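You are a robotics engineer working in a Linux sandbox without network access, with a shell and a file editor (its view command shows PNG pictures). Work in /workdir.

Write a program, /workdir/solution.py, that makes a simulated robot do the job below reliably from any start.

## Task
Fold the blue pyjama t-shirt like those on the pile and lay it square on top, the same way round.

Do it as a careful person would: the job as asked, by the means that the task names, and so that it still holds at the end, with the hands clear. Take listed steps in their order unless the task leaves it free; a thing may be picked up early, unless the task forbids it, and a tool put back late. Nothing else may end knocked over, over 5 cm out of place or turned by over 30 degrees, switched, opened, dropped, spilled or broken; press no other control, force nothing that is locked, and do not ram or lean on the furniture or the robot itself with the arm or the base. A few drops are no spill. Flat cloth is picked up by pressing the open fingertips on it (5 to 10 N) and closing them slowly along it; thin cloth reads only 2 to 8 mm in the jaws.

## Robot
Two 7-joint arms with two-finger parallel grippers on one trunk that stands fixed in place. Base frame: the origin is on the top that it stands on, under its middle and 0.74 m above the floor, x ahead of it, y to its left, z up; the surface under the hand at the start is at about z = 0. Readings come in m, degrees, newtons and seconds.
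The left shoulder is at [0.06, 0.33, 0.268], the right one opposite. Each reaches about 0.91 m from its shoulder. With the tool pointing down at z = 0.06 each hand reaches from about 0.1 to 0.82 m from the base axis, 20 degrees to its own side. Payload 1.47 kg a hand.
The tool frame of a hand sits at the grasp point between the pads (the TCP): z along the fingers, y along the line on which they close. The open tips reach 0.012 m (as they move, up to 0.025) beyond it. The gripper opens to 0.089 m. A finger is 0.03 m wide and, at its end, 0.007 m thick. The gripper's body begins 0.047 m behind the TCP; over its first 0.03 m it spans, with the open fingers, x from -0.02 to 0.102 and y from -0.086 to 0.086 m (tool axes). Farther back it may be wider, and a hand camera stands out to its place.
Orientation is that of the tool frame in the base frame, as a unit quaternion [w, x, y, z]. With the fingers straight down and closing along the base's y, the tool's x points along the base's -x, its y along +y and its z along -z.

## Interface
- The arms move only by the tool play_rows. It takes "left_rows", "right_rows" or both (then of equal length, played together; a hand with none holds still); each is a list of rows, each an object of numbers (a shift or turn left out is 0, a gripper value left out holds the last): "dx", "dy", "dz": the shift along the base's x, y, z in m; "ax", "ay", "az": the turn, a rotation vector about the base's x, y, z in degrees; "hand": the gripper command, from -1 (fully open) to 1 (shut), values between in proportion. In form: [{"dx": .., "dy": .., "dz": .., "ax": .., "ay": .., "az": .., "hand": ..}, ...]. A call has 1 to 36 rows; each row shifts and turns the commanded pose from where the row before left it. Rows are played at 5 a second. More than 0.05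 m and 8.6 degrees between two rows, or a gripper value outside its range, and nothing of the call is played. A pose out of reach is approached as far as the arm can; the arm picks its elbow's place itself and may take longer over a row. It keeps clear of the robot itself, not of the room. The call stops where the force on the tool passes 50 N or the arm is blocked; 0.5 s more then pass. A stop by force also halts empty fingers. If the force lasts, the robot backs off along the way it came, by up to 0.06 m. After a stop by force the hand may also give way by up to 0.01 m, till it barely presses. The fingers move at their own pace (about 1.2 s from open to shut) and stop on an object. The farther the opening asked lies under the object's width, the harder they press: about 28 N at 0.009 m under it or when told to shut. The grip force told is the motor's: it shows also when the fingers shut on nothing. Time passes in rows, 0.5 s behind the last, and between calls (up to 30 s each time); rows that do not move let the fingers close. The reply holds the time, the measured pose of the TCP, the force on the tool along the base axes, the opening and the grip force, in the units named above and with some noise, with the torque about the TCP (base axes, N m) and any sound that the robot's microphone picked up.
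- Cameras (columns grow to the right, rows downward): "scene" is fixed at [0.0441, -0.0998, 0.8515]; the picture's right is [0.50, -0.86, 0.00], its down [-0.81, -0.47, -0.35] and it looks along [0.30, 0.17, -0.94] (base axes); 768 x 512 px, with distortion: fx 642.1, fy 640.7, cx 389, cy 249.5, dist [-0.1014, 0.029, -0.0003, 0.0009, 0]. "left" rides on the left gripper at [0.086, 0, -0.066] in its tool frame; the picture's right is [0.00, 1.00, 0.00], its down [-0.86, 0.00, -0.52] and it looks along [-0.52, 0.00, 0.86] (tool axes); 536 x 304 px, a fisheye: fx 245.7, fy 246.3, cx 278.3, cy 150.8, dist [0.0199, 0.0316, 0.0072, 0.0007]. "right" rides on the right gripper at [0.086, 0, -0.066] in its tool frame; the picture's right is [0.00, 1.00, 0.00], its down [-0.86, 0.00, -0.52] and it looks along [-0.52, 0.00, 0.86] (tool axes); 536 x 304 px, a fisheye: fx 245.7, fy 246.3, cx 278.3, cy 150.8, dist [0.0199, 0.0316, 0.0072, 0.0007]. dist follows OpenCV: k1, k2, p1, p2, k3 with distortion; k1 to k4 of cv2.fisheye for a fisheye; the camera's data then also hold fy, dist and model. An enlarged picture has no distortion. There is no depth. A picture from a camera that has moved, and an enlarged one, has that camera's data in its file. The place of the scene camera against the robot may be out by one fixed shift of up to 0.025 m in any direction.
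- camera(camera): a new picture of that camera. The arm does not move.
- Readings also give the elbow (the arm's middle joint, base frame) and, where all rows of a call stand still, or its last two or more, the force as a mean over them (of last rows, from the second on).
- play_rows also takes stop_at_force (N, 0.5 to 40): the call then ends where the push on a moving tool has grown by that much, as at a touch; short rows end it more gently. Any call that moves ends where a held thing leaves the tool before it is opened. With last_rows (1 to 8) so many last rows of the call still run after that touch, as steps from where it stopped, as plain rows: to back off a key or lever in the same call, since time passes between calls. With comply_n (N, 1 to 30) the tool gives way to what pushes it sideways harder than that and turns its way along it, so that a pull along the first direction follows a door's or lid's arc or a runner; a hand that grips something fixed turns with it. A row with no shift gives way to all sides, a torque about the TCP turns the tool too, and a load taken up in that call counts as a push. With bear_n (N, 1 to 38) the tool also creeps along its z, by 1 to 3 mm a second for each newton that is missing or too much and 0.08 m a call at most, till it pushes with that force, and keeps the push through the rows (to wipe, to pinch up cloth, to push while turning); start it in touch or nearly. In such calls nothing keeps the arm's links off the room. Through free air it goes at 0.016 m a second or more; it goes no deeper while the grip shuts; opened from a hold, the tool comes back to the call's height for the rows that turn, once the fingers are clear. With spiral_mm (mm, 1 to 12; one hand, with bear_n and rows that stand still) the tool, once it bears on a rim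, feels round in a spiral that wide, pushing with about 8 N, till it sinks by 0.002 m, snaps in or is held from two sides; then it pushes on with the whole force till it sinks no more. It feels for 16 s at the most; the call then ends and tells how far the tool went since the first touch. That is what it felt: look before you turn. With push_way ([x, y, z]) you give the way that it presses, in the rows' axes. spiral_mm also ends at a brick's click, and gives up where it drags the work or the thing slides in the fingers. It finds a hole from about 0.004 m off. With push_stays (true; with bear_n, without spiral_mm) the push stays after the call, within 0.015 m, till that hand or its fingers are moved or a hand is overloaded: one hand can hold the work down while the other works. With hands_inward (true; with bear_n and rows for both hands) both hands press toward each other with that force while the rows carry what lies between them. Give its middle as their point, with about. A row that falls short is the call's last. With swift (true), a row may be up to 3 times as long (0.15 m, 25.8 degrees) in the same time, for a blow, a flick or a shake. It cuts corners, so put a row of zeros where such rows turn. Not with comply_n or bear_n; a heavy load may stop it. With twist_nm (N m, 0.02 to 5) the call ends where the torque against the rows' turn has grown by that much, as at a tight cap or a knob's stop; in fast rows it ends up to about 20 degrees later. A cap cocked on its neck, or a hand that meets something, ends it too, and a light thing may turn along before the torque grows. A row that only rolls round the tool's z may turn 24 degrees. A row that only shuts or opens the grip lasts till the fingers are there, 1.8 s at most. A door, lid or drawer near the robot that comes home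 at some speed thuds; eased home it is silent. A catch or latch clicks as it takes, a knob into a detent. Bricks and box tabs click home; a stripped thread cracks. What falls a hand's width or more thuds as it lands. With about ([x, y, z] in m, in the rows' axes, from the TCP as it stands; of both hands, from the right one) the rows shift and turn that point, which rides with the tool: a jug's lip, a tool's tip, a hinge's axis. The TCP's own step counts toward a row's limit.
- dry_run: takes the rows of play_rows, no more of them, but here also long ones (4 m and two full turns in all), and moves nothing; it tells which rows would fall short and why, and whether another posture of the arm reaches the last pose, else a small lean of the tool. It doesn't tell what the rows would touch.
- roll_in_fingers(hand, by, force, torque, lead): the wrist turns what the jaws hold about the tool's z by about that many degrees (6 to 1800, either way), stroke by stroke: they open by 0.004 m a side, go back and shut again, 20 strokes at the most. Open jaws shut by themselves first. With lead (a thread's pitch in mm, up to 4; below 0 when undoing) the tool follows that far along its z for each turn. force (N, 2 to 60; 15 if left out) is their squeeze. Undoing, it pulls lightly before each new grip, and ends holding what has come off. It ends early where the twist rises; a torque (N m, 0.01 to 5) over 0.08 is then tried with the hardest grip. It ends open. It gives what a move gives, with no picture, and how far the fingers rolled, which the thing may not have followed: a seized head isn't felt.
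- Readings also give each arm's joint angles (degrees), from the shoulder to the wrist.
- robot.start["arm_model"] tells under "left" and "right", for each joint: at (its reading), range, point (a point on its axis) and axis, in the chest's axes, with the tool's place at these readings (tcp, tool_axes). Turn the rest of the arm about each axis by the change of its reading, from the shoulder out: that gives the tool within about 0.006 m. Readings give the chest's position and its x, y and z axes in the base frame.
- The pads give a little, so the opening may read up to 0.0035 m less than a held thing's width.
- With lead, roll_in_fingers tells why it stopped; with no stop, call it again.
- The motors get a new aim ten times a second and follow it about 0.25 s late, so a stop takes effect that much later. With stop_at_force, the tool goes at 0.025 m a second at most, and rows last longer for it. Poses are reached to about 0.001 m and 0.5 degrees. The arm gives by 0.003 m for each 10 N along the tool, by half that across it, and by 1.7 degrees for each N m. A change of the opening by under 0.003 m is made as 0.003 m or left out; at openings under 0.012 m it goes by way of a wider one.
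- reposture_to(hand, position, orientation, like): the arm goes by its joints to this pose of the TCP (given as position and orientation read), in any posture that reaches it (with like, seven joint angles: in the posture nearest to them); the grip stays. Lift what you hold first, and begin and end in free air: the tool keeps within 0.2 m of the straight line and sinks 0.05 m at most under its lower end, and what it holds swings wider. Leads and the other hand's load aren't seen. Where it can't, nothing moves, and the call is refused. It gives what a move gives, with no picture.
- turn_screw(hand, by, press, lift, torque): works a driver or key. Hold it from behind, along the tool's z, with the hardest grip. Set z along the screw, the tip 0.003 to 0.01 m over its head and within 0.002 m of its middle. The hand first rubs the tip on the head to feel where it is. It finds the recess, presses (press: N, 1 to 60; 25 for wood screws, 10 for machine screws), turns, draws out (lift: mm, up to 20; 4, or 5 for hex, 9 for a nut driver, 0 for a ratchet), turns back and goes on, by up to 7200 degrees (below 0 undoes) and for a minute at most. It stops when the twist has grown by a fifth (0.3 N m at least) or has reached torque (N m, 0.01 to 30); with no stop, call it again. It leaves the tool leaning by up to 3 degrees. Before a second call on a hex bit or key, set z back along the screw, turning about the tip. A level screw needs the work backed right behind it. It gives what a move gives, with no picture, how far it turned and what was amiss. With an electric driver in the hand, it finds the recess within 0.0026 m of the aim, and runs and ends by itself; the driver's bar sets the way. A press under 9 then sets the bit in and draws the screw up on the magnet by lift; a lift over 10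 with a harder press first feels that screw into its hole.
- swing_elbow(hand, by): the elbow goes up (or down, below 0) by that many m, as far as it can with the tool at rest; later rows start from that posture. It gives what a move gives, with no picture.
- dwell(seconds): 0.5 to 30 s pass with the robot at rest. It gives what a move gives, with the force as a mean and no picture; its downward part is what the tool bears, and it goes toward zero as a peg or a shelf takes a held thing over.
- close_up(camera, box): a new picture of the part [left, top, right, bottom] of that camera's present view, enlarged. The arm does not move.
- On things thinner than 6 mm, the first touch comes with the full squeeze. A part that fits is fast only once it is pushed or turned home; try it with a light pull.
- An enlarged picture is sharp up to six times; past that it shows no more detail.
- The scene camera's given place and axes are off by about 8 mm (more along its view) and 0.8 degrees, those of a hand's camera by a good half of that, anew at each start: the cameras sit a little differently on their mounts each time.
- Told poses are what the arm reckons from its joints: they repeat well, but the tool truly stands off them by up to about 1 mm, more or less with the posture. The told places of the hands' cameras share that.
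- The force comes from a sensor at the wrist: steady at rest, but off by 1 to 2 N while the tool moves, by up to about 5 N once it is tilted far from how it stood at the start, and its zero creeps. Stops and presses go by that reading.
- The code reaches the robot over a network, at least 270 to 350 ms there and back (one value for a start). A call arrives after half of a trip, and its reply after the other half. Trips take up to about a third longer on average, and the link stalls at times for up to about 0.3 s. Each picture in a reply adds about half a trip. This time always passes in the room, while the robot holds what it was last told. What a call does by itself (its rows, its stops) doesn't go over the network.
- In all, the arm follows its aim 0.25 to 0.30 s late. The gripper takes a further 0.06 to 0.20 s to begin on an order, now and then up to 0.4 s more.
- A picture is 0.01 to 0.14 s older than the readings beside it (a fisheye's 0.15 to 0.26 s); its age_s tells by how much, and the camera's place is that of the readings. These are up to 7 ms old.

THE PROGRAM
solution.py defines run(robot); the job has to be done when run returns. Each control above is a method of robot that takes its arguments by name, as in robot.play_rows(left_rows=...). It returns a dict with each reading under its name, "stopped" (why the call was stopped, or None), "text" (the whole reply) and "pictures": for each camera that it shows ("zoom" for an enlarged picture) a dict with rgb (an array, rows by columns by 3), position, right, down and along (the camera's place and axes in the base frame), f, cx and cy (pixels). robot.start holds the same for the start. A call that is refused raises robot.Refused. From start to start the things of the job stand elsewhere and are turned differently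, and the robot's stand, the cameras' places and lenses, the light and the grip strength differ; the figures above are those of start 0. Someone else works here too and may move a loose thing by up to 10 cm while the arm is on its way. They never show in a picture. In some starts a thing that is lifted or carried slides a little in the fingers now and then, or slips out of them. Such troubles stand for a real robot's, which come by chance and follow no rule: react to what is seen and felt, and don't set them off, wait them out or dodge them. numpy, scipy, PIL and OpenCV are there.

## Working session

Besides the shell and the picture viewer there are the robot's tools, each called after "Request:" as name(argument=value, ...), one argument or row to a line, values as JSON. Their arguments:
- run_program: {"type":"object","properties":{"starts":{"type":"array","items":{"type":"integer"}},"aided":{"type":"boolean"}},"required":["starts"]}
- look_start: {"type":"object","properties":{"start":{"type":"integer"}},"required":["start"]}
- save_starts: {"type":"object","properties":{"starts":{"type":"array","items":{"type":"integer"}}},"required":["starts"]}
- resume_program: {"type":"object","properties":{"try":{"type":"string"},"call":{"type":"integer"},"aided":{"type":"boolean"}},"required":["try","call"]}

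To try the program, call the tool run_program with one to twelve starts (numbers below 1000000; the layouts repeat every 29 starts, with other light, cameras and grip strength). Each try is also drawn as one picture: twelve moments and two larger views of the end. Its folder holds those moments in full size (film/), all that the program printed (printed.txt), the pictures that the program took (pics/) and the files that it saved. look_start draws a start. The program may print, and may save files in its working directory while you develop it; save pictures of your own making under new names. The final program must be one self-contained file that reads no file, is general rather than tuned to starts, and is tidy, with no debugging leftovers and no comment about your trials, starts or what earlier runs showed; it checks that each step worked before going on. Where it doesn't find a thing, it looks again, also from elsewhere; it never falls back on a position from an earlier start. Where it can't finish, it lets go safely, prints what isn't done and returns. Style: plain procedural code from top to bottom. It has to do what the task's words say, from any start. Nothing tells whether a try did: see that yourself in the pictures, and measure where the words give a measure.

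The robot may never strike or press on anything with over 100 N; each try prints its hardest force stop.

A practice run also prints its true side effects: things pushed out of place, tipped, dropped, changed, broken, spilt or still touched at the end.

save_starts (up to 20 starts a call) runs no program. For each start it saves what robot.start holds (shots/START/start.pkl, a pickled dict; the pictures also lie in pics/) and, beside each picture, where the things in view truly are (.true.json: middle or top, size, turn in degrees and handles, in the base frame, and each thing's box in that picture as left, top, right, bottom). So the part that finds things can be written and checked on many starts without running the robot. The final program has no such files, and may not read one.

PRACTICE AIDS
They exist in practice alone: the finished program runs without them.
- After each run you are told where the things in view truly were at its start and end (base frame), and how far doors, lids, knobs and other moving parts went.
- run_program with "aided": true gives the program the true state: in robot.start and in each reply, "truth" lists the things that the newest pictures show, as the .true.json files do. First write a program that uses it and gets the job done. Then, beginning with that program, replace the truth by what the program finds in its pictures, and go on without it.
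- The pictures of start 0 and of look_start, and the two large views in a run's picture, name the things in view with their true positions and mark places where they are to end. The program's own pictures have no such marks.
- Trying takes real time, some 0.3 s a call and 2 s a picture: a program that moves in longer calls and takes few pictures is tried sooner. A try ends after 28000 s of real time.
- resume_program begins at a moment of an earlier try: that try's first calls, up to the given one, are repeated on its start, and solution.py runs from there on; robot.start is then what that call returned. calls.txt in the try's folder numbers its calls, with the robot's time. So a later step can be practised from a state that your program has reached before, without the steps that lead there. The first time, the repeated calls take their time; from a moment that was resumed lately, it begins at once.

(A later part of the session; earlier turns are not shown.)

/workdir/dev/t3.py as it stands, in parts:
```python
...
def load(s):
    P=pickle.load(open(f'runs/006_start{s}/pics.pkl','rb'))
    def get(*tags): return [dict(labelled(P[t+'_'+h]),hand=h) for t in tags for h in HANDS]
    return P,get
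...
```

```bash
cd /workdir; cat dev/head.py; cat dev/vis.py
```

```text
import math
import cv2
import numpy as np
from scipy import ndimage
from scipy.optimize import least_squares
from scipy.spatial.transform import Rotation as Rot
HANDS=("left","right"); UP=np.array([0,0,1.0]); CELL=0.002; CLOTH_Z=0.002; DEBUG=True

def project(pic, pts):
    """Pixel columns and rows of base-frame points."""
    d = np.asarray(pts, float) - pic["position"]
    z = d @ pic["along"]
    ahead = z > 1e-3
    z = np.where(ahead, z, 1e-3)
    x, y = d @ pic["right"] / z, d @ pic["down"] / z
    k = pic.get("dist")
    if k is not None and pic.get("model") == "fisheye":
        r = np.maximum(np.hypot(x, y), 1e-9)
        t = np.arctan(r)
        s = t * (1 + k[0] * t**2 + k[1] * t**4 + k[2] * t**6 + k[3] * t**8) / r
        x, y = x * s, y * s
    elif k is not None:
        r2 = np.minimum(x * x + y * y, 1.5)
        s = 1 + k[0] * r2 + k[1] * r2**2 + k[4] * r2**3
        x, y = (x * s + 2 * k[2] * x * y + k[3] * (r2 + 2 * x * x),
                y * s + k[2] * (r2 + 2 * y * y) + 2 * k[3] * x * y)
    u, v = pic["f"] * x + pic["cx"], pic.get("fy", pic["f"]) * y + pic["cy"]
    return np.where(ahead, u, -1e4), np.where(ahead, v, -1e4)


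def rays(pic, pixels):
    """Lines of sight of a hand camera's pixels, as (right, down, along) parts."""
    lens = np.array([[pic["f"], 0, pic["cx"]], [0, pic["fy"], pic["cy"]], [0, 0, 1.0]])
    xy = cv2.fisheye.undistortPoints(np.asarray(pixels, float).reshape(-1, 1, 2), lens, np.asarray(pic["dist"], float))
    return np.c_[xy.reshape(-1, 2), np.ones(len(xy))]


def on_plane(pic, sight, z):
    way = sight @ np.array([pic["right"], pic["down"], pic["along"]])
    return pic["position"] + way * ((z - pic["position"][2]) / np.minimum(way[:, 2], -1e-3))[:, None]


def remounted(pic, error):
    """The picture with its camera shifted and turned by a mounting error (camera axes; m and rad)."""
    axes = np.array([pic["right"], pic["down"], pic["along"]])
    turned = Rot.from_rotvec(error[3:]).as_matrix().T @ axes
    return dict(pic, position=pic["position"] + error[:3] @ axes, right=turned[0], down=turned[1], along=turned[2])


def blobs(mask, seeds, least):
    """The parts of a mask that hold enough seed pixels."""
    count, label = cv2.connectedComponents(mask.astype(np.uint8))
    good = np.bincount(label[seeds & mask], minlength=count) >= least
    good[0] = False
    return good[label]


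def labelled(pic):
    """The picture with its pixels sorted: the blue shirt, the pile's top shirt, and dark things that may hide either."""
    rgb = cv2.GaussianBlur(pic["rgb"].astype(np.float32), (0, 0), 0.8)
    high, low = rgb.max(2), rgb.min(2)
    pale = (low > 0.72 * high) & (low > 0.7 * np.percentile(low, 98))
    white = np.median(rgb[pale], 0) if pale.sum() > 200 else np.full(3, np.percentile(high, 98))
    r, g, b = np.moveaxis(rgb / white, 2, 0)
    bright = np.maximum(np.maximum(r, g), b)
    blueness = (b - r) / (b + r + 0.08)
    warmth = (np.minimum(r, g) - b) / (np.minimum(r, g) + b + 0.08)
    blue = blobs(((blueness > 0.12) & (bright > 0.42)) | ((blueness > 0.19) & (bright > 0.2)), blueness > 0.24, 60)
    blue = ndimage.binary_fill_holes(blue)
    top = blobs((warmth > 0.14) & (bright > 0.35), warmth > 0.24, 60) & ~blue
    hidden = cv2.morphologyEx((bright < 0.3).astype(np.uint8), cv2.MORPH_OPEN, np.ones((3, 3), np.uint8))
    hidden = cv2.dilate(hidden, np.ones((9, 9), np.uint8)) > 0
    hidden[:2] = hidden[-2:] = hidden[:, :2] = hidden[:, -2:] = True
    rest = ~blue & ~hidden
    scraps = rest & ~blobs(rest, rest, 5000)  # bits of the print, cut off by a finger or the picture's edge
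    hidden |= scraps
    cam = {k: np.asarray(pic[k], float) for k in ("position", "right", "down", "along")}
    wide = cv2.dilate(blue.astype(np.uint8), np.ones((9, 9), np.uint8)) > 0
    return dict(pic, **cam, shirt=blue, wide_shirt=wide, pile=ndimage.binary_fill_holes(top) & ~scraps, hidden=hidden)


def edge_distance(mask):
    """Signed distance to a mask's edge in pixels, below zero inside."""
    return np.where(mask, 0.5 - ndimage.distance_transform_edt(mask), ndimage.distance_transform_edt(~mask) - 0.5)


def sample(image, u, v, outside=None):
    mode = "nearest" if outside is None else "constant"
    return ndimage.map_coordinates(np.asarray(image, np.float32), [v, u], order=1, mode=mode, cval=outside or 0)


def outline_views(pics, what):
    """For each picture that shows enough of a thing's outline: sight lines to it, and distance maps."""
    views = []
    for pic in pics:
        v, u = np.nonzero(pic[what] & ~ndimage.binary_erosion(pic[what]) & ~pic["hidden"])
        if len(u) < 80:
            continue
        distance = ndimage.gaussian_filter(edge_distance(pic[what]), 0.8)
        slope_v, slope_u = np.gradient(distance)
        u, v = u[::max(1, len(u) // 120)], v[::max(1, len(u) // 120)]
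        pixels = np.c_[u - distance[v, u] * slope_u[v, u], v - distance[v, u] * slope_v[v, u]]
        views.append(dict(pic=pic, sight=rays(pic, pixels), distance=distance.astype(np.float32),
                          free=ndimage.distance_transform_edt(~pic["hidden"]).astype(np.float32)))
    return views


def disagreement(views, cameras, z):
    """How far each view's outline, laid on the plane z, is from the others' (pixels), and where that can be told."""
    points = [on_plane(cam, view["sight"], z) for view, cam in zip(views, cameras)]
    gaps, usable = [], []
    for i, (view, cam) in enumerate(zip(views, cameras)):
        u, v = project(cam, np.vstack(points[:i] + points[i + 1:]))
        gap = sample(view["distance"], u, v)
        gaps.append(gap)
        usable.append(sample(view["free"], u, v, 0) > np.abs(gap) + 2)
    return np.concatenate(gaps), np.concatenate(usable)


def calibrate(pics):
    """The mounting errors of the hand cameras that make all views of the flat shirt agree; None if they can't."""
    views = outline_views(pics, "shirt")
    spread = np.tile([0.005, 0.005, 0.006, 0.009, 0.009, 0.009], 2)

    def gaps(x):
        errors = dict(zip(HANDS, (x * spread).reshape(2, 6)))
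        return disagreement(views, [remounted(v["pic"], errors[v["pic"]["hand"]]) for v in views], CLOTH_Z)

    if len(views) < 4:
        return None
    x = np.zeros(12)
    for scale in (2.0, 0.7):
        usable = gaps(x)[1]
        x = least_squares(lambda x: np.r_[gaps(x)[0][usable] * 0.2, x], x, loss="soft_l1", f_scale=0.2 * scale,
                          max_nfev=8).x
    gap, usable = gaps(x)
    if DEBUG: print('calib', len(views), usable.sum(), np.round(np.percentile(np.abs(gap[usable]), [50, 80, 95]), 2), np.round(x, 1))
    if usable.sum() < 300 or np.percentile(np.abs(gap[usable]), 80) > 1.2 or np.abs(x).max() > 4.5:
        return None
    return dict(zip(HANDS, (x * spread).reshape(2, 6)))


def axes(angle):
    """Unit vectors along a heading (degrees) and to its left."""
    c, s = math.cos(math.radians(angle)), math.sin(math.radians(angle))
    return np.array([c, s, 0.0]), np.array([-s, c, 0.0])


def place(frame, along, left=0.0, z=0.0):
    """Base-frame points from coordinates in a frame (x, y, heading)."""
    a, b = axes(frame[2])
    along, left, z = (np.asarray(c, float)[..., None] for c in (along, left, z))
    return np.array([frame[0], frame[1], 0.0]) + along * a + left * b + z * UP


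def moved(frame, along, left, turn=0.0):
    x, y, _ = place(frame, along, left)
    return x, y, frame[2] + turn


def ticks(reach):
    n = int(round(reach / CELL))
    return np.arange(-n, n + 1) * CELL


def top_view(pics, what, frame, z, reach):
    """Map round a frame, rows along it and columns to its left: 1 on the thing, -1 beside it, 0 where unseen."""
    along, left = np.meshgrid(ticks(reach), ticks(reach), indexing="ij")
    points = place(frame, along, left, z)
    votes, weights = np.zeros(along.shape), np.full(along.shape, 1e-6)
    for pic in pics:
        u, v = (c.astype(np.float32) for c in project(pic, points))
        hidden = pic["hidden"] | (pic["wide_shirt"] if what == "pile" else False)
        seen = cv2.remap((~hidden | pic[what]).astype(np.float32), u, v, cv2.INTER_NEAREST)
        weight = seen * (pic["position"][2] - z) ** 2 / np.sum((points - pic["position"]) ** 2, -1) ** 3
        votes += weight * (2 * cv2.remap(pic[what].astype(np.float32), u, v, cv2.INTER_LINEAR) - 1)
        weights += weight
    return (votes / weights).astype(np.float32)


def main_blob(view):
    """The largest piece of a map, without specks and holes."""
    mask = ndimage.binary_opening(view > 0, iterations=2)
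    label, count = ndimage.label(mask)
    if count == 0:
        return mask
    core = label == 1 + np.argmax(np.bincount(label.ravel())[1:])
    return ndimage.binary_fill_holes((view > 0) & ndimage.binary_dilation(core, iterations=4))


def cells(mask):
    """Frame coordinates (along, left) of a mask's cells."""
    return (np.argwhere(mask) - mask.shape[0] // 2) * CELL


def borders(mask):
    """Per row of a mask: its place along the frame, and the mask's left and right edge there."""
    rows = np.nonzero(mask.any(1))[0]
    at = ticks(mask.shape[0] // 2 * CELL)
    return at[rows], at[-1 - mask[rows, ::-1].argmax(1)] + CELL / 2, at[mask[rows].argmax(1)] - CELL / 2


def fully_seen(view, mask):
    rim = ndimage.binary_dilation(mask, iterations=3) & ~mask
    return mask.any() and np.mean(view[rim] == 0) < 0.05 and not (mask[[0, -1]].any() or mask[:, [0, -1]].any())


def mirror_heading(mask):
    """The heading, within the frame, of the line about which a shape is most nearly symmetric."""
    points = cells(mask)[::7]
    middle = points.mean(0)

    def overlap(angle):
        side = axes(angle)[1][:2]
        mirrored = points - 2 * np.outer((points - middle) @ side, side)
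        return sample(mask, *(mirrored / CELL + mask.shape[0] // 2).T[::-1], 0).mean()

    best = max(np.arange(-90, 90, 2.0), key=overlap)
    return max(best + np.arange(-2, 2.1, 0.2), key=overlap)


def measure_shirt(pics, near):
    """The flat shirt: its frame (in its middle, heading from collar to hem), outline and sizes; None if not all seen."""
    frame = (near[0], near[1], 0.0)
    view = top_view(pics, "shirt", frame, CLOTH_Z, 0.45)
    mask = main_blob(view)
    if mask.sum() * CELL**2 < 0.04 or not fully_seen(view, mask):
        return None
    frame = moved(frame, *cells(mask).mean(0), mirror_heading(mask))
    along, left, right = borders(main_blob(top_view(pics, "shirt", frame, CLOTH_Z, 0.36)))
    if along[np.argmax(left - right)] > 0:
        frame = moved(frame, 0, 0, 180 if frame[2] < 0 else -180)
    mask = main_blob(top_view(pics, "shirt", frame, CLOTH_Z, 0.36))
    along, left, right = borders(mask)
    across, hem, neck = borders(mask.T)
    return dict(frame=frame, mask=mask, hem=np.median(hem[np.abs(across) < 0.1]), collar=neck.min(),
                span=(left - right).max() / 2, top_edge=(across, neck))


def measure_pile(pics, near):
    """The pile's top shirt: frame (heading from collar to fold), outline, sizes and height; None if not all seen."""
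    views = outline_views(pics, "pile")
    if len(views) < 2:
        return None

    def spread(z):
        gap, usable = disagreement(views, [v["pic"] for v in views], z)
        return np.minimum(np.abs(gap[usable]), 6).mean() if usable.sum() > 60 else 9

    z = min(np.arange(0.01, 0.16, 0.002), key=spread)
    frame = (near[0], near[1], 0.0)
    view = top_view(pics, "pile", frame, z, 0.3)
    mask = main_blob(view)
    if mask.sum() * CELL**2 < 0.015 or not fully_seen(view, mask):
        return None
    turn = cv2.minAreaRect(cells(mask).astype(np.float32))[2]
    options = []
    for quarter in range(4):
        trial = moved(frame, *cells(mask).mean(0), (turn + 90 * quarter + 180) % 360 - 180)
        across, _, near_edge = borders(main_blob(top_view(pics, "pile", trial, z, 0.18)).T)
        half = across.max()
        notch = np.median(near_edge[np.abs(across) < 0.25 * half]) - near_edge[np.abs(across) < 0.85 * half].min()
        options.append((notch, trial))
    if DEBUG: print('pile z', z, 'spread %.2f' % spread(z), 'notches', np.round(sorted(o[0] for o in options), 3))
    frame = max(options)[1]
    for _ in range(2):
        mask = main_blob(top_view(pics, "pile", frame, z, 0.18))
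        along, left, right = borders(mask)
        across, far_edge, near_edge = borders(mask.T)
        sides = (along > along[0] + 0.04) & (along < along[-1] - 0.02)
        slope, offset = np.polyfit(along[sides], (left + right)[sides] / 2, 1)
        far = np.median(far_edge[np.abs(across) < 0.6 * across.max()])
        frame = moved(frame, (far + near_edge.min()) / 2, offset, math.degrees(slope))
    return dict(frame=frame, mask=main_blob(top_view(pics, "pile", frame, z, 0.18)), outline_z=z,
                length=far - near_edge.min(), width=np.median((left - right)[sides]))
```

```bash
cd /workdir; cat dev/mot.py; cat dev/e4.py; cat dev/mk.sh
```

```text
OPEN = 0.089
S = {}

def tool(phi, tilt=0.0, tilt_dir=0.0):
    """Fingers down, camera side toward heading phi; then the fingers lean by tilt toward heading tilt_dir."""
    p = math.radians(phi)
    x = np.array([math.cos(p), math.sin(p), 0]); z = np.array([0, 0, -1.0])
    R = Rot.from_matrix(np.stack([x, np.cross(z, x), z], 1))
    t = math.radians(tilt_dir)
    return Rot.from_rotvec(math.radians(tilt) * np.array([math.sin(t), -math.cos(t), 0])) * R

def pos(h): return np.array(S['r'][h + '_position'], float)
def ori(h):
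    w, x, y, z = S['r'][h + '_orientation']
    return Rot.from_quat([x, y, z, w])
def grip(w): return float(np.clip(1 - 2 * w / OPEN, -1, 1))

def rows_to(p0, R0, way):
    rows = []
    for p, R, w in way:
        d = np.asarray(p) - p0; a = np.degrees((R * R0.inv()).as_rotvec())
        r = dict(dx=float(d[0]), dy=float(d[1]), dz=float(d[2]), ax=float(a[0]), ay=float(a[1]), az=float(a[2]))
        if w is not None: r['hand'] = grip(w)
        rows.append(r); p0, R0 = np.asarray(p, float), R
    return rows

def status(tag=''):
    r = S['r']
    print(tag, 't=%.1f' % r['clock'], 'stopped', r['stopped'], *['| %s p %s F %s w %.4f' % (h[0], r[h+'_position'], r[h+'_force'], r[h+'_gripper_width']) for h in ('left', 'right')])

def play(rows, **kw):
    n = len(next(iter(rows.values())))
    for i in range(0, n, 36):
        S['r'] = S['robot'].play_rows(**{h + '_rows': r[i:i+36] for h, r in rows.items()}, **kw)
        S['elbow'] = min(S.get('elbow', (1,)), *[(S['r'][h + '_elbow'][0], h, S['r']['clock']) for h in ('left', 'right')])
        if S['r']['stopped']:
            print('STOP', S['r']['stopped']); return False
    return True

def path(keys, step=0.048, turn=8.4, **kw):
    step = min(step, 0.049)
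    """keys: hand -> list of (p, R or None, w or None); all hands pass their keys together."""
    cur = {h: (pos(h), ori(h)) for h in keys}
    ways = {h: [] for h in keys}
    for k in range(len(next(iter(keys.values())))):
        n = 1; seg = {}
        for h in keys:
            p, R, w = keys[h][k]
            p = cur[h][0] if p is None else np.asarray(p, float); R = cur[h][1] if R is None else R
            rv = (R * cur[h][1].inv()).as_rotvec()
            n = max(n, math.ceil(np.linalg.norm(p - cur[h][0]) / step - 1e-6), math.ceil(np.degrees(np.linalg.norm(rv)) / turn - 1e-6))
            seg[h] = (p, R, rv, w)
        for h in keys:
            p, R, rv, w = seg[h]
            for i in range(1, n + 1):
                ways[h].append((cur[h][0] + (p - cur[h][0]) * i / n, Rot.from_rotvec(rv * i / n) * cur[h][1], w))
            cur[h] = (p, R)
    rows = {h: rows_to(pos(h), ori(h), ways[h]) for h in keys}
    if kw.pop('dry', False):
        return S['robot'].dry_run(**{h + '_rows': r for h, r in rows.items()})
    return play(rows, **kw)

def still(hands, n, w0=None, w1=None, **kw):
    rows = [dict(dx=0.0) if w0 is None else dict(hand=grip(w0 + (w1 - w0) * (i + 1) / n)) for i in range(n)]
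    return play({h: list(rows) for h in hands}, **kw)

def snap(cam, name=None):
    r = S['robot'].camera(camera=cam)
    p = r['pictures'][cam]
    if name: cv2.imwrite(name + '.png', p['rgb'][..., ::-1])
    return p

H = np.array([0.5145, -0.034, 0]); A = np.array([0.9975, 0.071, 0]); B = np.array([-0.071, 0.9975, 0]); Z = np.array([0, 0, 1.0])
T = {}
def note(r):
    for t in r.get('truth', []):
        T[t['name'].split()[0] + t['name'].split()[1]] = t
def truth(tag, cam='scene'):
    note(S['robot'].camera(camera=cam))
    t = T['bluepyjama']
    print(tag, 't=%.0f' % S['r']['clock'], {k: v for k, v in t.items() if k not in ('name', 'box', 'corners', 'own_corners', 'neck')}, end=' ')
    if 'own_corners' in t: print('frame', ' '.join('(%.3f %.3f %.3f)' % ((np.array(c) - H) @ A, (np.array(c) - H) @ B, c[2]) for c in t['own_corners'] + [t['neck']]))
def status(tag=''):
    r = S['r']
    print(tag, 't=%.1f' % r['clock'], *['| %s z %.3f Fz %s w %.4f' % (h[0], r[h+'_position'][2], r[h+'_force'][2], r[h+'_gripper_width']) for h in ('left', 'right')])

def pinch(hands, w, shift):
    still(hands, 5, bear_n=7, push_way=[0, 0, -1])
    ws = list(np.linspace(w, 0.014, max(2, int(round((w - 0.014) / 0.005)) + 1))[1:]) + [0.0, 0.0, 0.0]
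    rows, last = [], w
    for x in ws:
        d = shift * (last - max(x, 0.004)) / 2; last = max(x, 0.004)
        rows.append(dict(dx=float(d[0]), dy=float(d[1]), hand=grip(x)))
    play({h: rows for h in hands}, bear_n=7, push_way=[0, 0, -1]); status('shut')

def sidefold(side, lat, w=0.04, lift=0.15):
    hem, sh = ('left', 'right') if side > 0 else ('right', 'left')
    P = {hem: H - 0.02 * A + lat * B, sh: H - 0.403 * A + lat * B}
    R = tool(4); out = side * B
    path({h: [(P[h] + 0.14 * Z, R, w)] for h in P}); both('hover%d' % side); path({h: [(P[h] + 0.033 * Z, R, w)] for h in P})
    pinch(P, w, -out)
    def at(d, z, w=None): return {h: (P[h] - (d + 0.018) * out + z * Z, None, w) for h in P}
    def go(pts, **kw): path({h: [at(*p)[h] for p in pts] for h in P}, **kw)
    go([(lift * 0.95, lift + 0.025)], step=0.02)
    go([(0.004, 0.042), (0, 0.036)], step=0.015)
    go([(-0.004, 0.037, 0.015), (-0.008, 0.038, 0.03), (-0.012, 0.042, 0.04), (-0.02, 0.06, 0.04), (-0.02, 0.1, 0.04)], step=0.05)
    return hem, sh


import pickle
PICS = {}
def both(tag):
    for c in ('left', 'right'):
        r = S['robot'].camera(camera=c); note(r); PICS[tag + '_' + c] = r['pictures'][c]
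    PICS[tag + '_truth'] = dict(T); PICS[tag + '_r'] = {k: v for k, v in S['r'].items() if k not in ('pictures', 'truth')}
    pickle.dump(PICS, open('pics.pkl', 'wb'))

def run(robot):
    S['robot'] = robot; S['r'] = robot.start; note(robot.start)
    for c in ('left', 'right', 'scene'): PICS['start_' + c] = robot.start['pictures'][c]
    path({'left': [((0.37, 0.22, 0.32), tool(-90, 36, -90), None)], 'right': [((0.35, -0.35, 0.32), tool(90, 36, 90), None)]}); both('side')
    path({'left': [((0.37, 0.44, 0.32), tool(-60, 31, -60), None)], 'right': [((0.45, -0.15, 0.3), tool(30, 15, 30), None)]}); both('pile')
    path({'left': [((0.47, 0.15, 0.28), tool(4), None)], 'right': [((0.44, -0.2, 0.28), tool(4), None)]}); both('far')
    y = T['foldedyellow']; c = np.r_[y['centre'][:2], 0]; al = y['yaw'] - 90
    var = int(y['yaw']) % 3
    sidefold(1, 0.0945)
    path({'left': [((0.44, 0.12, 0.24), None, None)], 'right': [((0.2, -0.08, 0.16), None, None)]})
    path({'left': [((0.44, 0.12, 0.26), None, None)], 'right': [((0.44, -0.2, 0.26), None, None)]}); both('fold1')
    truth('fold1')
    sh = (np.array(T['bluepyjama']['neck']) - H) @ B
    path({'left': [((0.25, 0.05, 0.18), None, None)], 'right': [((0.48, -0.2, 0.2), None, None)]})
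    sidefold(-1, sh - 0.0945)
    a = np.array([math.cos(math.radians(al)), math.sin(math.radians(al)), 0]); b = np.cross(Z, a); g = 0.07
    far = np.linalg.norm((c + 0.095 * a - g * b)[:2] - (0.06, -0.33))
    tilt = 45 if far > 0.75 else 30
    path({'left': [((0.2, 0.0, 0.17), tool(30), None), ((0.34, 0.1, 0.24), tool(94), None)], 'right': [((0.48, -0.17, 0.17), tool(30), None), ((0.35, -0.2, 0.24), tool(94, tilt, 94), None)]})
    both('fold2'); truth('fold2')
    sh = (np.array(T['bluepyjama']['neck']) - H) @ B
    M = H - 0.215 * A + sh * B; w = 0.055
    off = {'left': g, 'right': -g}; Rs = {'left': tool(94), 'right': tool(94, tilt, 94)}
    path({h: [(M + off[h] * B + 0.1 * Z, Rs[h], w), (M + off[h] * B + 0.038 * Z, Rs[h], w)] for h in off})
    pinch(off, w, A)
    M = M + 0.025 * A
    tip = {h: Rs[h].inv().apply(-0.026 * Z) for h in off}
    def key(P, ang, lean, ww=None):
        t = Rot.from_rotvec(math.radians(ang - 4) * Z); bb = t.apply(B); out = {}
        for h in off:
            R = Rot.from_rotvec(math.radians(lean[h == 'right']) * bb) * t * Rs[h]
            out[h] = (P + off[h] * bb - R.apply(tip[h]), R, ww)
        return out
    def go(ks, **kw): return path({h: [k[h] for k in ks] for h in off}, **kw)
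    near = c - 0.1145 * a; zp = 0.062; Lh = 0.229 - w / 2
    def at(u, hh): return near + u * a + (zp + hh) * Z
    go([key(M + 0.06 * A + 0.12 * Z, 4, (10, 0)), key(M + 0.08 * A + 0.03 * B + 0.29 * Z, 4, (35, 0))], step=0.025); both('lifted')
    go([key(np.array([0.34, 0.2, 0.295]), (al + 4) / 2, (50, 0)), key(at(0.0, Lh + 0.03), al, (50, 0))], step=0.025); both('over'); truth('over')
    fwd = -18 if far > 0.8 else 0; le = (0, 25, 25)[var]; re = fwd if far > 0.74 or var < 2 else 20; he = (0.02, 0.02, 0.026)[var]
    go([key(at(-0.012, Lh + 0.005), al, (50, 0)), key(at(0.09, Lh - 0.10), al, (35, 0)), key(at(Lh - 0.012, he + 0.008), al, (le, re)), key(at(Lh, he), al, (le, re))], step=0.015)
    both('down'); truth('down'); status()
    go([key(at(Lh + du, he + dh), al, (le, re), ww) for du, dh, ww in [(0.004, 0.001, 0.02), (0.008, 0.003, 0.035), (0.012, 0.007, 0.05), (0.02, 0.025, 0.05), (0.02, 0.07, 0.05)]])
    path({'left': [(pos('left') + 0.05 * Z, None, 0.089), (c + 0.3 * Z + 0.04 * b + 0.03 * a, tool(al + 90, 15, al + 90), 0.089)], 'right': [(pos('right') + 0.03 * Z - 0.1 * b, None, 0.089), ((0.42, 0.05, 0.25), tool(94, 45, 94), 0.089)]})
    both('end')
    path({'left': [(c + 0.25 * Z + 0.07 * a, tool(al, 15, al), 0.089)]}); both('end2')
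    truth('end'); print('var', var, 'tilt', tilt, 'far %.3f' % far, 'min elbow', S['elbow'])
#!/bin/bash
cd /workdir; cat dev/lib.py dev/mot.py "$@" > solution.py; python3 -m py_compile solution.py
```

```bash
cd /workdir; cat dev/lib.py; cat dev/t3.py; cat dev/t4.py; cat dev/elb.py; cat dev/cat.py; ls runs; ls runs/006_start14; nproc; free -g
```

```text
import math
import numpy as np
import cv2
from scipy.spatial.transform import Rotation as Rot

def project(pic, pts):
    d = np.asarray(pts, float) - np.asarray(pic['position'])
    x, y, z = d @ np.asarray(pic['right']), d @ np.asarray(pic['down']), d @ np.asarray(pic['along'])
    front = z > 1e-3
    z = np.where(front, z, 1e-3)
    x, y = x / z, y / z
    k = pic.get('dist')
    if k is not None and pic.get('model') == 'fisheye':
        r = np.maximum(np.hypot(x, y), 1e-9)
        t = np.arctan(r)
        s = t * (1 + k[0]*t**2 + k[1]*t**4 + k[2]*t**6 + k[3]*t**8) / r
        x, y = x * s, y * s
    elif k is not None:
        r2 = np.minimum(x*x + y*y, 1.5)
        s = 1 + k[0]*r2 + k[1]*r2**2 + k[4]*r2**3
        x, y = x*s + 2*k[2]*x*y + k[3]*(r2 + 2*x*x), y*s + k[2]*(r2 + 2*y*y) + 2*k[3]*x*y
    u = pic['f'] * x + pic['cx']
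    v = pic.get('fy', pic['f']) * y + pic['cy']
    return np.where(front, u, -1e4), np.where(front, v, -1e4)

def topview(pic, z=0.0, x0=-0.1, x1=0.62, y0=-0.5, y1=0.62, res=0.001):
    xs = np.arange(x1, x0, -res); ys = np.arange(y1, y0, -res)
    X, Y = np.meshgrid(xs, ys, indexing='ij')
    u, v = project(pic, np.stack([X, Y, np.full_like(X, z)], -1))
    return cv2.remap(pic['rgb'], u.astype(np.float32), v.astype(np.float32), cv2.INTER_LINEAR)

def grid(im, x1=0.62, y1=0.62, res=0.001, step=0.1):
    im = im.copy()
    for x in np.arange(-1, 1, step):
        r = int(round((x1-x)/res))
        if 0 <= r < im.shape[0]:
            im[r, ::4] = (255, 0, 0); cv2.putText(im, '%.2f' % x, (2, r-2), 0, 0.4, (255, 0, 0), 1)
    for y in np.arange(-1, 1, step):
        c = int(round((y1-y)/res))
        if 0 <= c < im.shape[1]:
            im[::4, c] = (255, 0, 0); cv2.putText(im, '%.2f' % y, (c+2, 12), 0, 0.4, (255, 0, 0), 1)
    return im

def loadpic(path):
    import json
    p = json.load(open(path[:-4] + '.json'))
    p['rgb'] = cv2.imread(path)[..., ::-1].copy()
    return p
def save(path, rgb):
    cv2.imwrite(path, rgb[..., ::-1])
import sys,pickle,time
exec(open('dev/head.py').read()); exec(open('dev/vis.py').read())
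def load(s):
    P=pickle.load(open(f'runs/006_start{s}/pics.pkl','rb'))
    def get(*tags): return [dict(labelled(P[t+'_'+h]),hand=h) for t in tags for h in HANDS]
    return P,get
if __name__=='__main__':
  for s in (6,15,14,8,22,2):
    P,get=load(s); t=time.process_time()
    pics=get('start','side','pile','far'); t1=time.process_time(); E=calibrate(pics); t2=time.process_time()
    for name,ps in (('raw',pics),('cal',[remounted(p,E[p['hand']]) for p in pics])):
        DEBUG=name=='cal'
        sh=measure_shirt(ps,(0.3,-0.05)); hem=place(sh['frame'],sh['hem'])
        y=P['far_truth']['foldedyellow']; pl=measure_pile(ps,y['centre'])
        print(s,name,'hem err',np.round(hem[:2]-(0.5147,-0.034),4),'ang %.1f len %.3f span %.3f'%(sh['frame'][2],sh['hem']-sh['collar'],sh['span']),end=' ')
        print(pl and 'pile err %s ang %.1f L %.3f W %.3f z %.3f'%(np.round(np.array(pl['frame'][:2])-y['centre'][:2],4),pl['frame'][2]-y['yaw']+90,pl['length'],pl['width'],pl['outline_z']))
    print('time %.1f %.1f %.1f'%(t1-t,t2-t1,(time.process_time()-t2)/2))
exec(open('dev/t3.py').read().split("if __name__")[0])
DEBUG=False; rows=[]
for s in (14,2):
    P,get=load(s); pics=get('start','side','pile','far'); E=calibrate(pics); ps=[remounted(p,E[p['hand']]) for p in pics]
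    y=P['far_truth']['foldedyellow']; fr=(*y['centre'][:2],y['yaw']-90)
    al,le=np.meshgrid(np.arange(.15,-.15,-.001),np.arange(.13,-.13,-.001),indexing='ij'); ims=[]
    for i in (0,1,2,4,6):
        u,v=(c.astype(np.float32) for c in project(ps[i],place(fr,al,le,0.055))); ims.append(cv2.remap(ps[i]['rgb'],u,v,1))
    tv=top_view(ps,'pile',fr,0.052,0.15)[::-1,::-1]; tv=cv2.resize(tv,(300,300))[:,20:280]; ims.append(np.uint8(np.dstack([tv*127+128]*3))[:ims[0].shape[0]])
    rows.append(np.hstack([i[:300,:260] for i in ims]))
cv2.imwrite('dev/o.png',np.vstack(rows)[...,::-1])
import sys,json,pickle; sys.path.insert(0,'dev')
exec(open('dev/lib.py').read()); exec(open('dev/mot.py').read())
from scipy.optimize import least_squares
M=pickle.load(open('shots/0/start.pkl','rb'))['arm_model']
def fk(h,q):
    m=M[h]; R=Rot.identity(); t=np.zeros(3); pts=[]
    for i in range(7):
        p=np.array(m['point'][i]); pts.append(R.apply(p)+t)
        r=Rot.from_rotvec(np.array(m['axis'][i])*math.radians(q[i]-m['at'][i]))
        t=R.apply(p-r.apply(p))+t; R=R*r
    return R.apply(m['tcp'])+t+[0,0,.268], R*Rot.from_matrix(np.array(m['tool_axes']).T), np.array(pts)+[0,0,.268]
def ik(h,p,R,q0):
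    def f(q):
        a,b,_=fk(h,q); return np.r_[(a-p)*100,(b*R.inv()).as_rotvec()*30,q[2]*0.002,(q-q0)*0.0002]
    r=least_squares(f,q0); a,b,pts=fk(h,r.x)
    return r.x,np.linalg.norm(a-p),pts
def simple(h,p,R):
    sh=np.array([0.06,0.33 if h=='left' else -0.33,0.268]); z=R.apply([0,0,1]); q=p-0.247*z-sh
    u=q-(q@z)*z; w=q-0.076*u/np.linalg.norm(u); d=np.linalg.norm(w)
    el=math.asin(w[2]/d)+math.acos(np.clip((0.2977**2+d*d-0.3512**2)/(2*0.2977*d),-1,1))
    return 0.06+0.2977*math.cos(el)*w[0]/np.hypot(w[0],w[1]), 0.649-d
Q0={'left':np.array([13.5,-21.6,14.1,134,5.6,67,28.4]),'right':np.array([30.3,-29.9,-15.3,140.1,-8.2,69.2,15.8])}
def show(tag,h,p,R):
    p=np.array(p,float); q,e,pts=ik(h,p,R,Q0[h]); print(tag,h,np.round(p,2),'err %.3f'%e,'q',np.round(q).astype(int),'elbow',np.round(pts[3],2),'simple %.2f %.2f'%simple(h,p,R))
if __name__=='__main__':
    show('chk','left',(0.3794,0.1497,0.2504),tool(4)); show('chk','right',(0.3,-0.4,0.25),tool(4))
    show('blocked','left',(0.25,0.22,0.307),tool(88)); show('blocked','left',(0.215,0.18,0.304),tool(98)); show('lifted','right',(0.28,-0.12,0.3),tool(94,30,94))
    show('lift2','right',(0.38,-0.06,0.3),tool(94,30,94));show('lift2','right',(0.38,-0.06,0.3),tool(94,45,94))
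    show('V1','left',(0.32,0.27,0.33),tool(-90,38,-90)); show('V1','right',(0.32,-0.37,0.33),tool(90,38,90))
    show('V1b','left',(0.28,0.48,0.33),tool(-90,31,-90)); show('V1b','left',(0.37,0.38,0.33),tool(-90,31,-90))
    lay=pickle.load(open('dev/lay.pkl','rb'))
    for s in (15,17,14,27,28,12,9):
        x,y,al=lay[s]; a=np.array([math.cos(math.radians(al)),math.sin(math.radians(al)),0]); b=np.cross([0,0,1],a)
        F=np.array([x,y,0.29])-0.125*a+0.07*b
        for t in (30,45):
            R=tool(al+90,t,al+180); show('top%d t%d'%(s,t),'left',F-0.025*R.apply([0,0,1]),R)
import sys,cv2,numpy as np
# cat.py out ncols scale files...
out,n,sc=sys.argv[1],int(sys.argv[2]),float(sys.argv[3]); ims=[]
for f in sys.argv[4:]:
    im=cv2.imread(f); im=cv2.resize(im,None,fx=sc,fy=sc,interpolation=cv2.INTER_AREA if sc<1 else cv2.INTER_CUBIC)
    cv2.putText(im,f.split('/')[-1][:-4],(4,14),0,0.5,(0,0,255),1); ims.append(im)
H=max(i.shape[0] for i in ims); W=max(i.shape[1] for i in ims)
ims=[cv2.copyMakeBorder(i,0,H-i.shape[0],0,W-i.shape[1],0) for i in ims]
while len(ims)%n: ims.append(np.zeros_like(ims[0]))
cv2.imwrite(out,np.vstack([np.hstack(ims[i:i+n]) for i in range(0,len(ims),n)]))
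003_start0
004_start7
005_start15
005_start28
005_start3
005_start35
006_start14
006_start15
006_start2
006_start22
006_start6
006_start8
calls.txt
film
film.png
pics
pics.pkl
printed.txt
solution.py
2
               total        used        free      shared  buff/cache   available
Mem:               3           0           3           0           0           3
Swap:              0           0           0
```

View /workdir/start0/pics/000_scene.png

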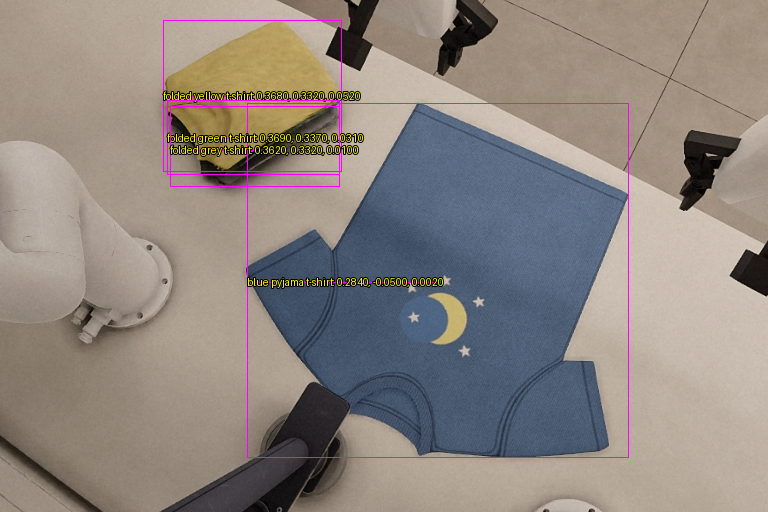

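View /workdir/runs/006_start8/film.png

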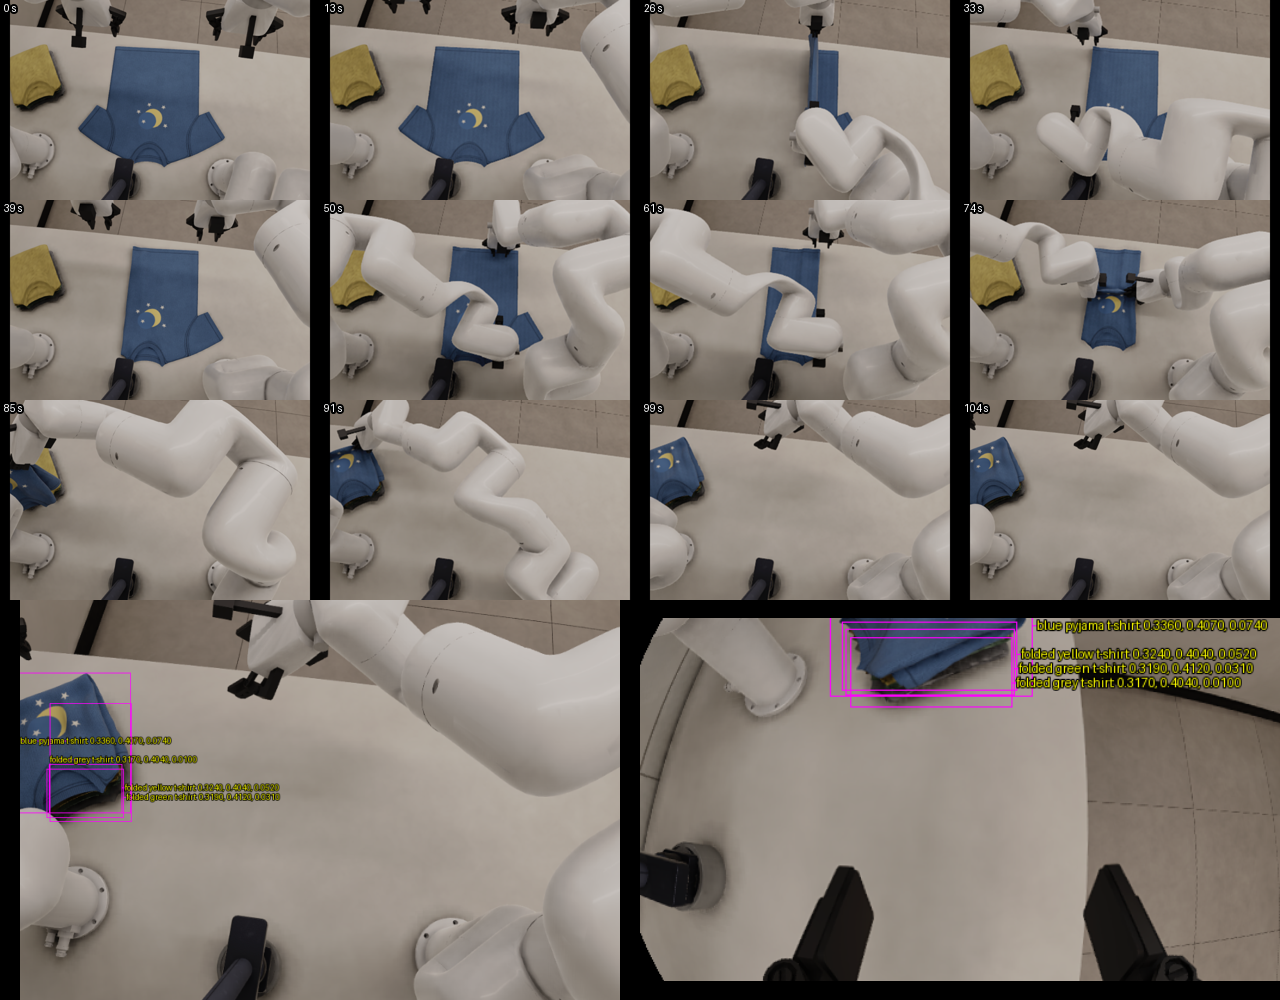

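```bash
cd /workdir; cat runs/006_start8/printed.txt | cut -c1-600; cat runs/006_start8/calls.txt | cut -c1-200 | head -80
```

```text
shut t=23.2 | l z 0.026 Fz 7.4 w 0.0041 | r z 0.027 Fz 6.3 w 0.0041
fold1 t=37 {'centre': [0.284, -0.077, 0.005], 'top_z': 0.023, 'lies_open': 0.79} frame (-0.002 -0.163 0.002) (-0.007 0.052 0.002) (-0.337 -0.023 0.001) (-0.349 -0.247 0.002) (-0.431 0.005 0.002)
shut t=52.6 | l z 0.027 Fz 7.1 w 0.0044 | r z 0.027 Fz 7.3 w 0.0041
fold2 t=65 {'centre': [0.282, -0.047, 0.008], 'top_z': 0.025, 'lies_open': 0.54} frame (-0.002 -0.036 0.002) (-0.007 0.052 0.002) (-0.336 -0.024 0.001) (-0.351 0.037 0.005) (-0.430 0.006 0.002)
shut t=74.2 | l z 0.031 Fz 6.1 w 0.0075 | r z 0.033 Fz 7.2 w 0.0065
over t=83 {'centre': [0.22, 0.343, 0.211], 'top_z': 0.316, 'lies_open': 0.1} frame (-0.233 0.345 0.103) (-0.280 0.435 0.099) (-0.245 0.395 0.162) (-0.288 0.410 0.164) (-0.297 0.398 0.104)
down t=91 {'centre': [0.335, 0.407, 0.075], 'top_z': 0.107, 'lies_open': 0.28} frame (-0.201 0.351 0.069) (-0.251 0.446 0.071) (-0.177 0.420 0.067) (-0.200 0.446 0.087) (-0.250 0.407 0.064)
 t=90.7 | l z 0.108 Fz 0.6 w 0.0068 | r z 0.107 Fz 1.5 w 0.0065
end t=103 {'centre': [0.336, 0.407, 0.074], 'top_z': 0.094, 'lies_open': 0.3} frame (-0.201 0.351 0.069) (-0.252 0.446 0.071) (-0.177 0.420 0.067) (-0.201 0.446 0.086) (-0.251 0.407 0.064)
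var 0 tilt 45 far 0.815 min elbow (-0.099, 'right', 26.4)
1 3.2 s play_rows
2 3.5 s camera
3 4.0 s camera
4 7.6 s play_rows
5 7.9 s camera
6 8.5 s camera
7 12.2 s play_rows
8 12.6 s camera
9 13.1 s camera
10 16.1 s play_rows
11 16.6 s camera
12 17.1 s camera
13 18.8 s play_rows
14 20.7 s play_rows
15 23.2 s play_rows
16 26.4 s play_rows
17 30.1 s play_rows
18 32.7 s play_rows
19 34.5 s play_rows
20 37.3 s play_rows
21 37.7 s camera
22 38.2 s camera
23 38.8 s camera
24 41.7 s play_rows
25 44.6 s play_rows
26 45.0 s camera
27 45.5 s camera
28 48.1 s play_rows
29 50.0 s play_rows
30 52.6 s play_rows
31 55.9 s play_rows
32 59.6 s play_rows
33 61.5 s play_rows
34 65.2 s play_rows
35 65.6 s camera
36 66.1 s camera
37 66.7 s camera
38 69.2 s play_rows
39 71.1 s play_rows
40 74.2 s play_rows
41 77.7 s play_rows
42 78.1 s camera
43 78.6 s camera
44 83.2 s play_rows
45 83.5 s camera
46 84.1 s camera
47 84.6 s camera
48 90.7 s play_rows
49 91.1 s camera
50 91.6 s camera
51 92.2 s camera
52 95.1 s play_rows
53 98.6 s play_rows
54 99.0 s camera
55 99.5 s camera
56 102.8 s play_rows
57 103.1 s camera
58 103.6 s camera
59 104.2 s camera
```

```bash
cd /workdir; cat > dev/t5.py <<'E'
exec(open('dev/t3.py').read().split("if __name__")[0])
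rows=[]
for s in (14,2):
    P,get=load(s); pics=get('start','side','pile','far')
    a=[];b=[]
    for i in (0,2,4):
        p=pics[i]; im=p['rgb'].copy(); m=np.zeros_like(im); m[p['hidden']]=(90,90,90); m[p['shirt']]=(0,0,255); m[p['pile']]=(255,255,0)
        a.append(im); b.append(m)
    rows+= [np.hstack(a),np.hstack(b)]
cv2.imwrite('dev/o.png',np.vstack(rows)[...,::-1])
E
python3 dev/t5.py
```

```text
(no output)
```

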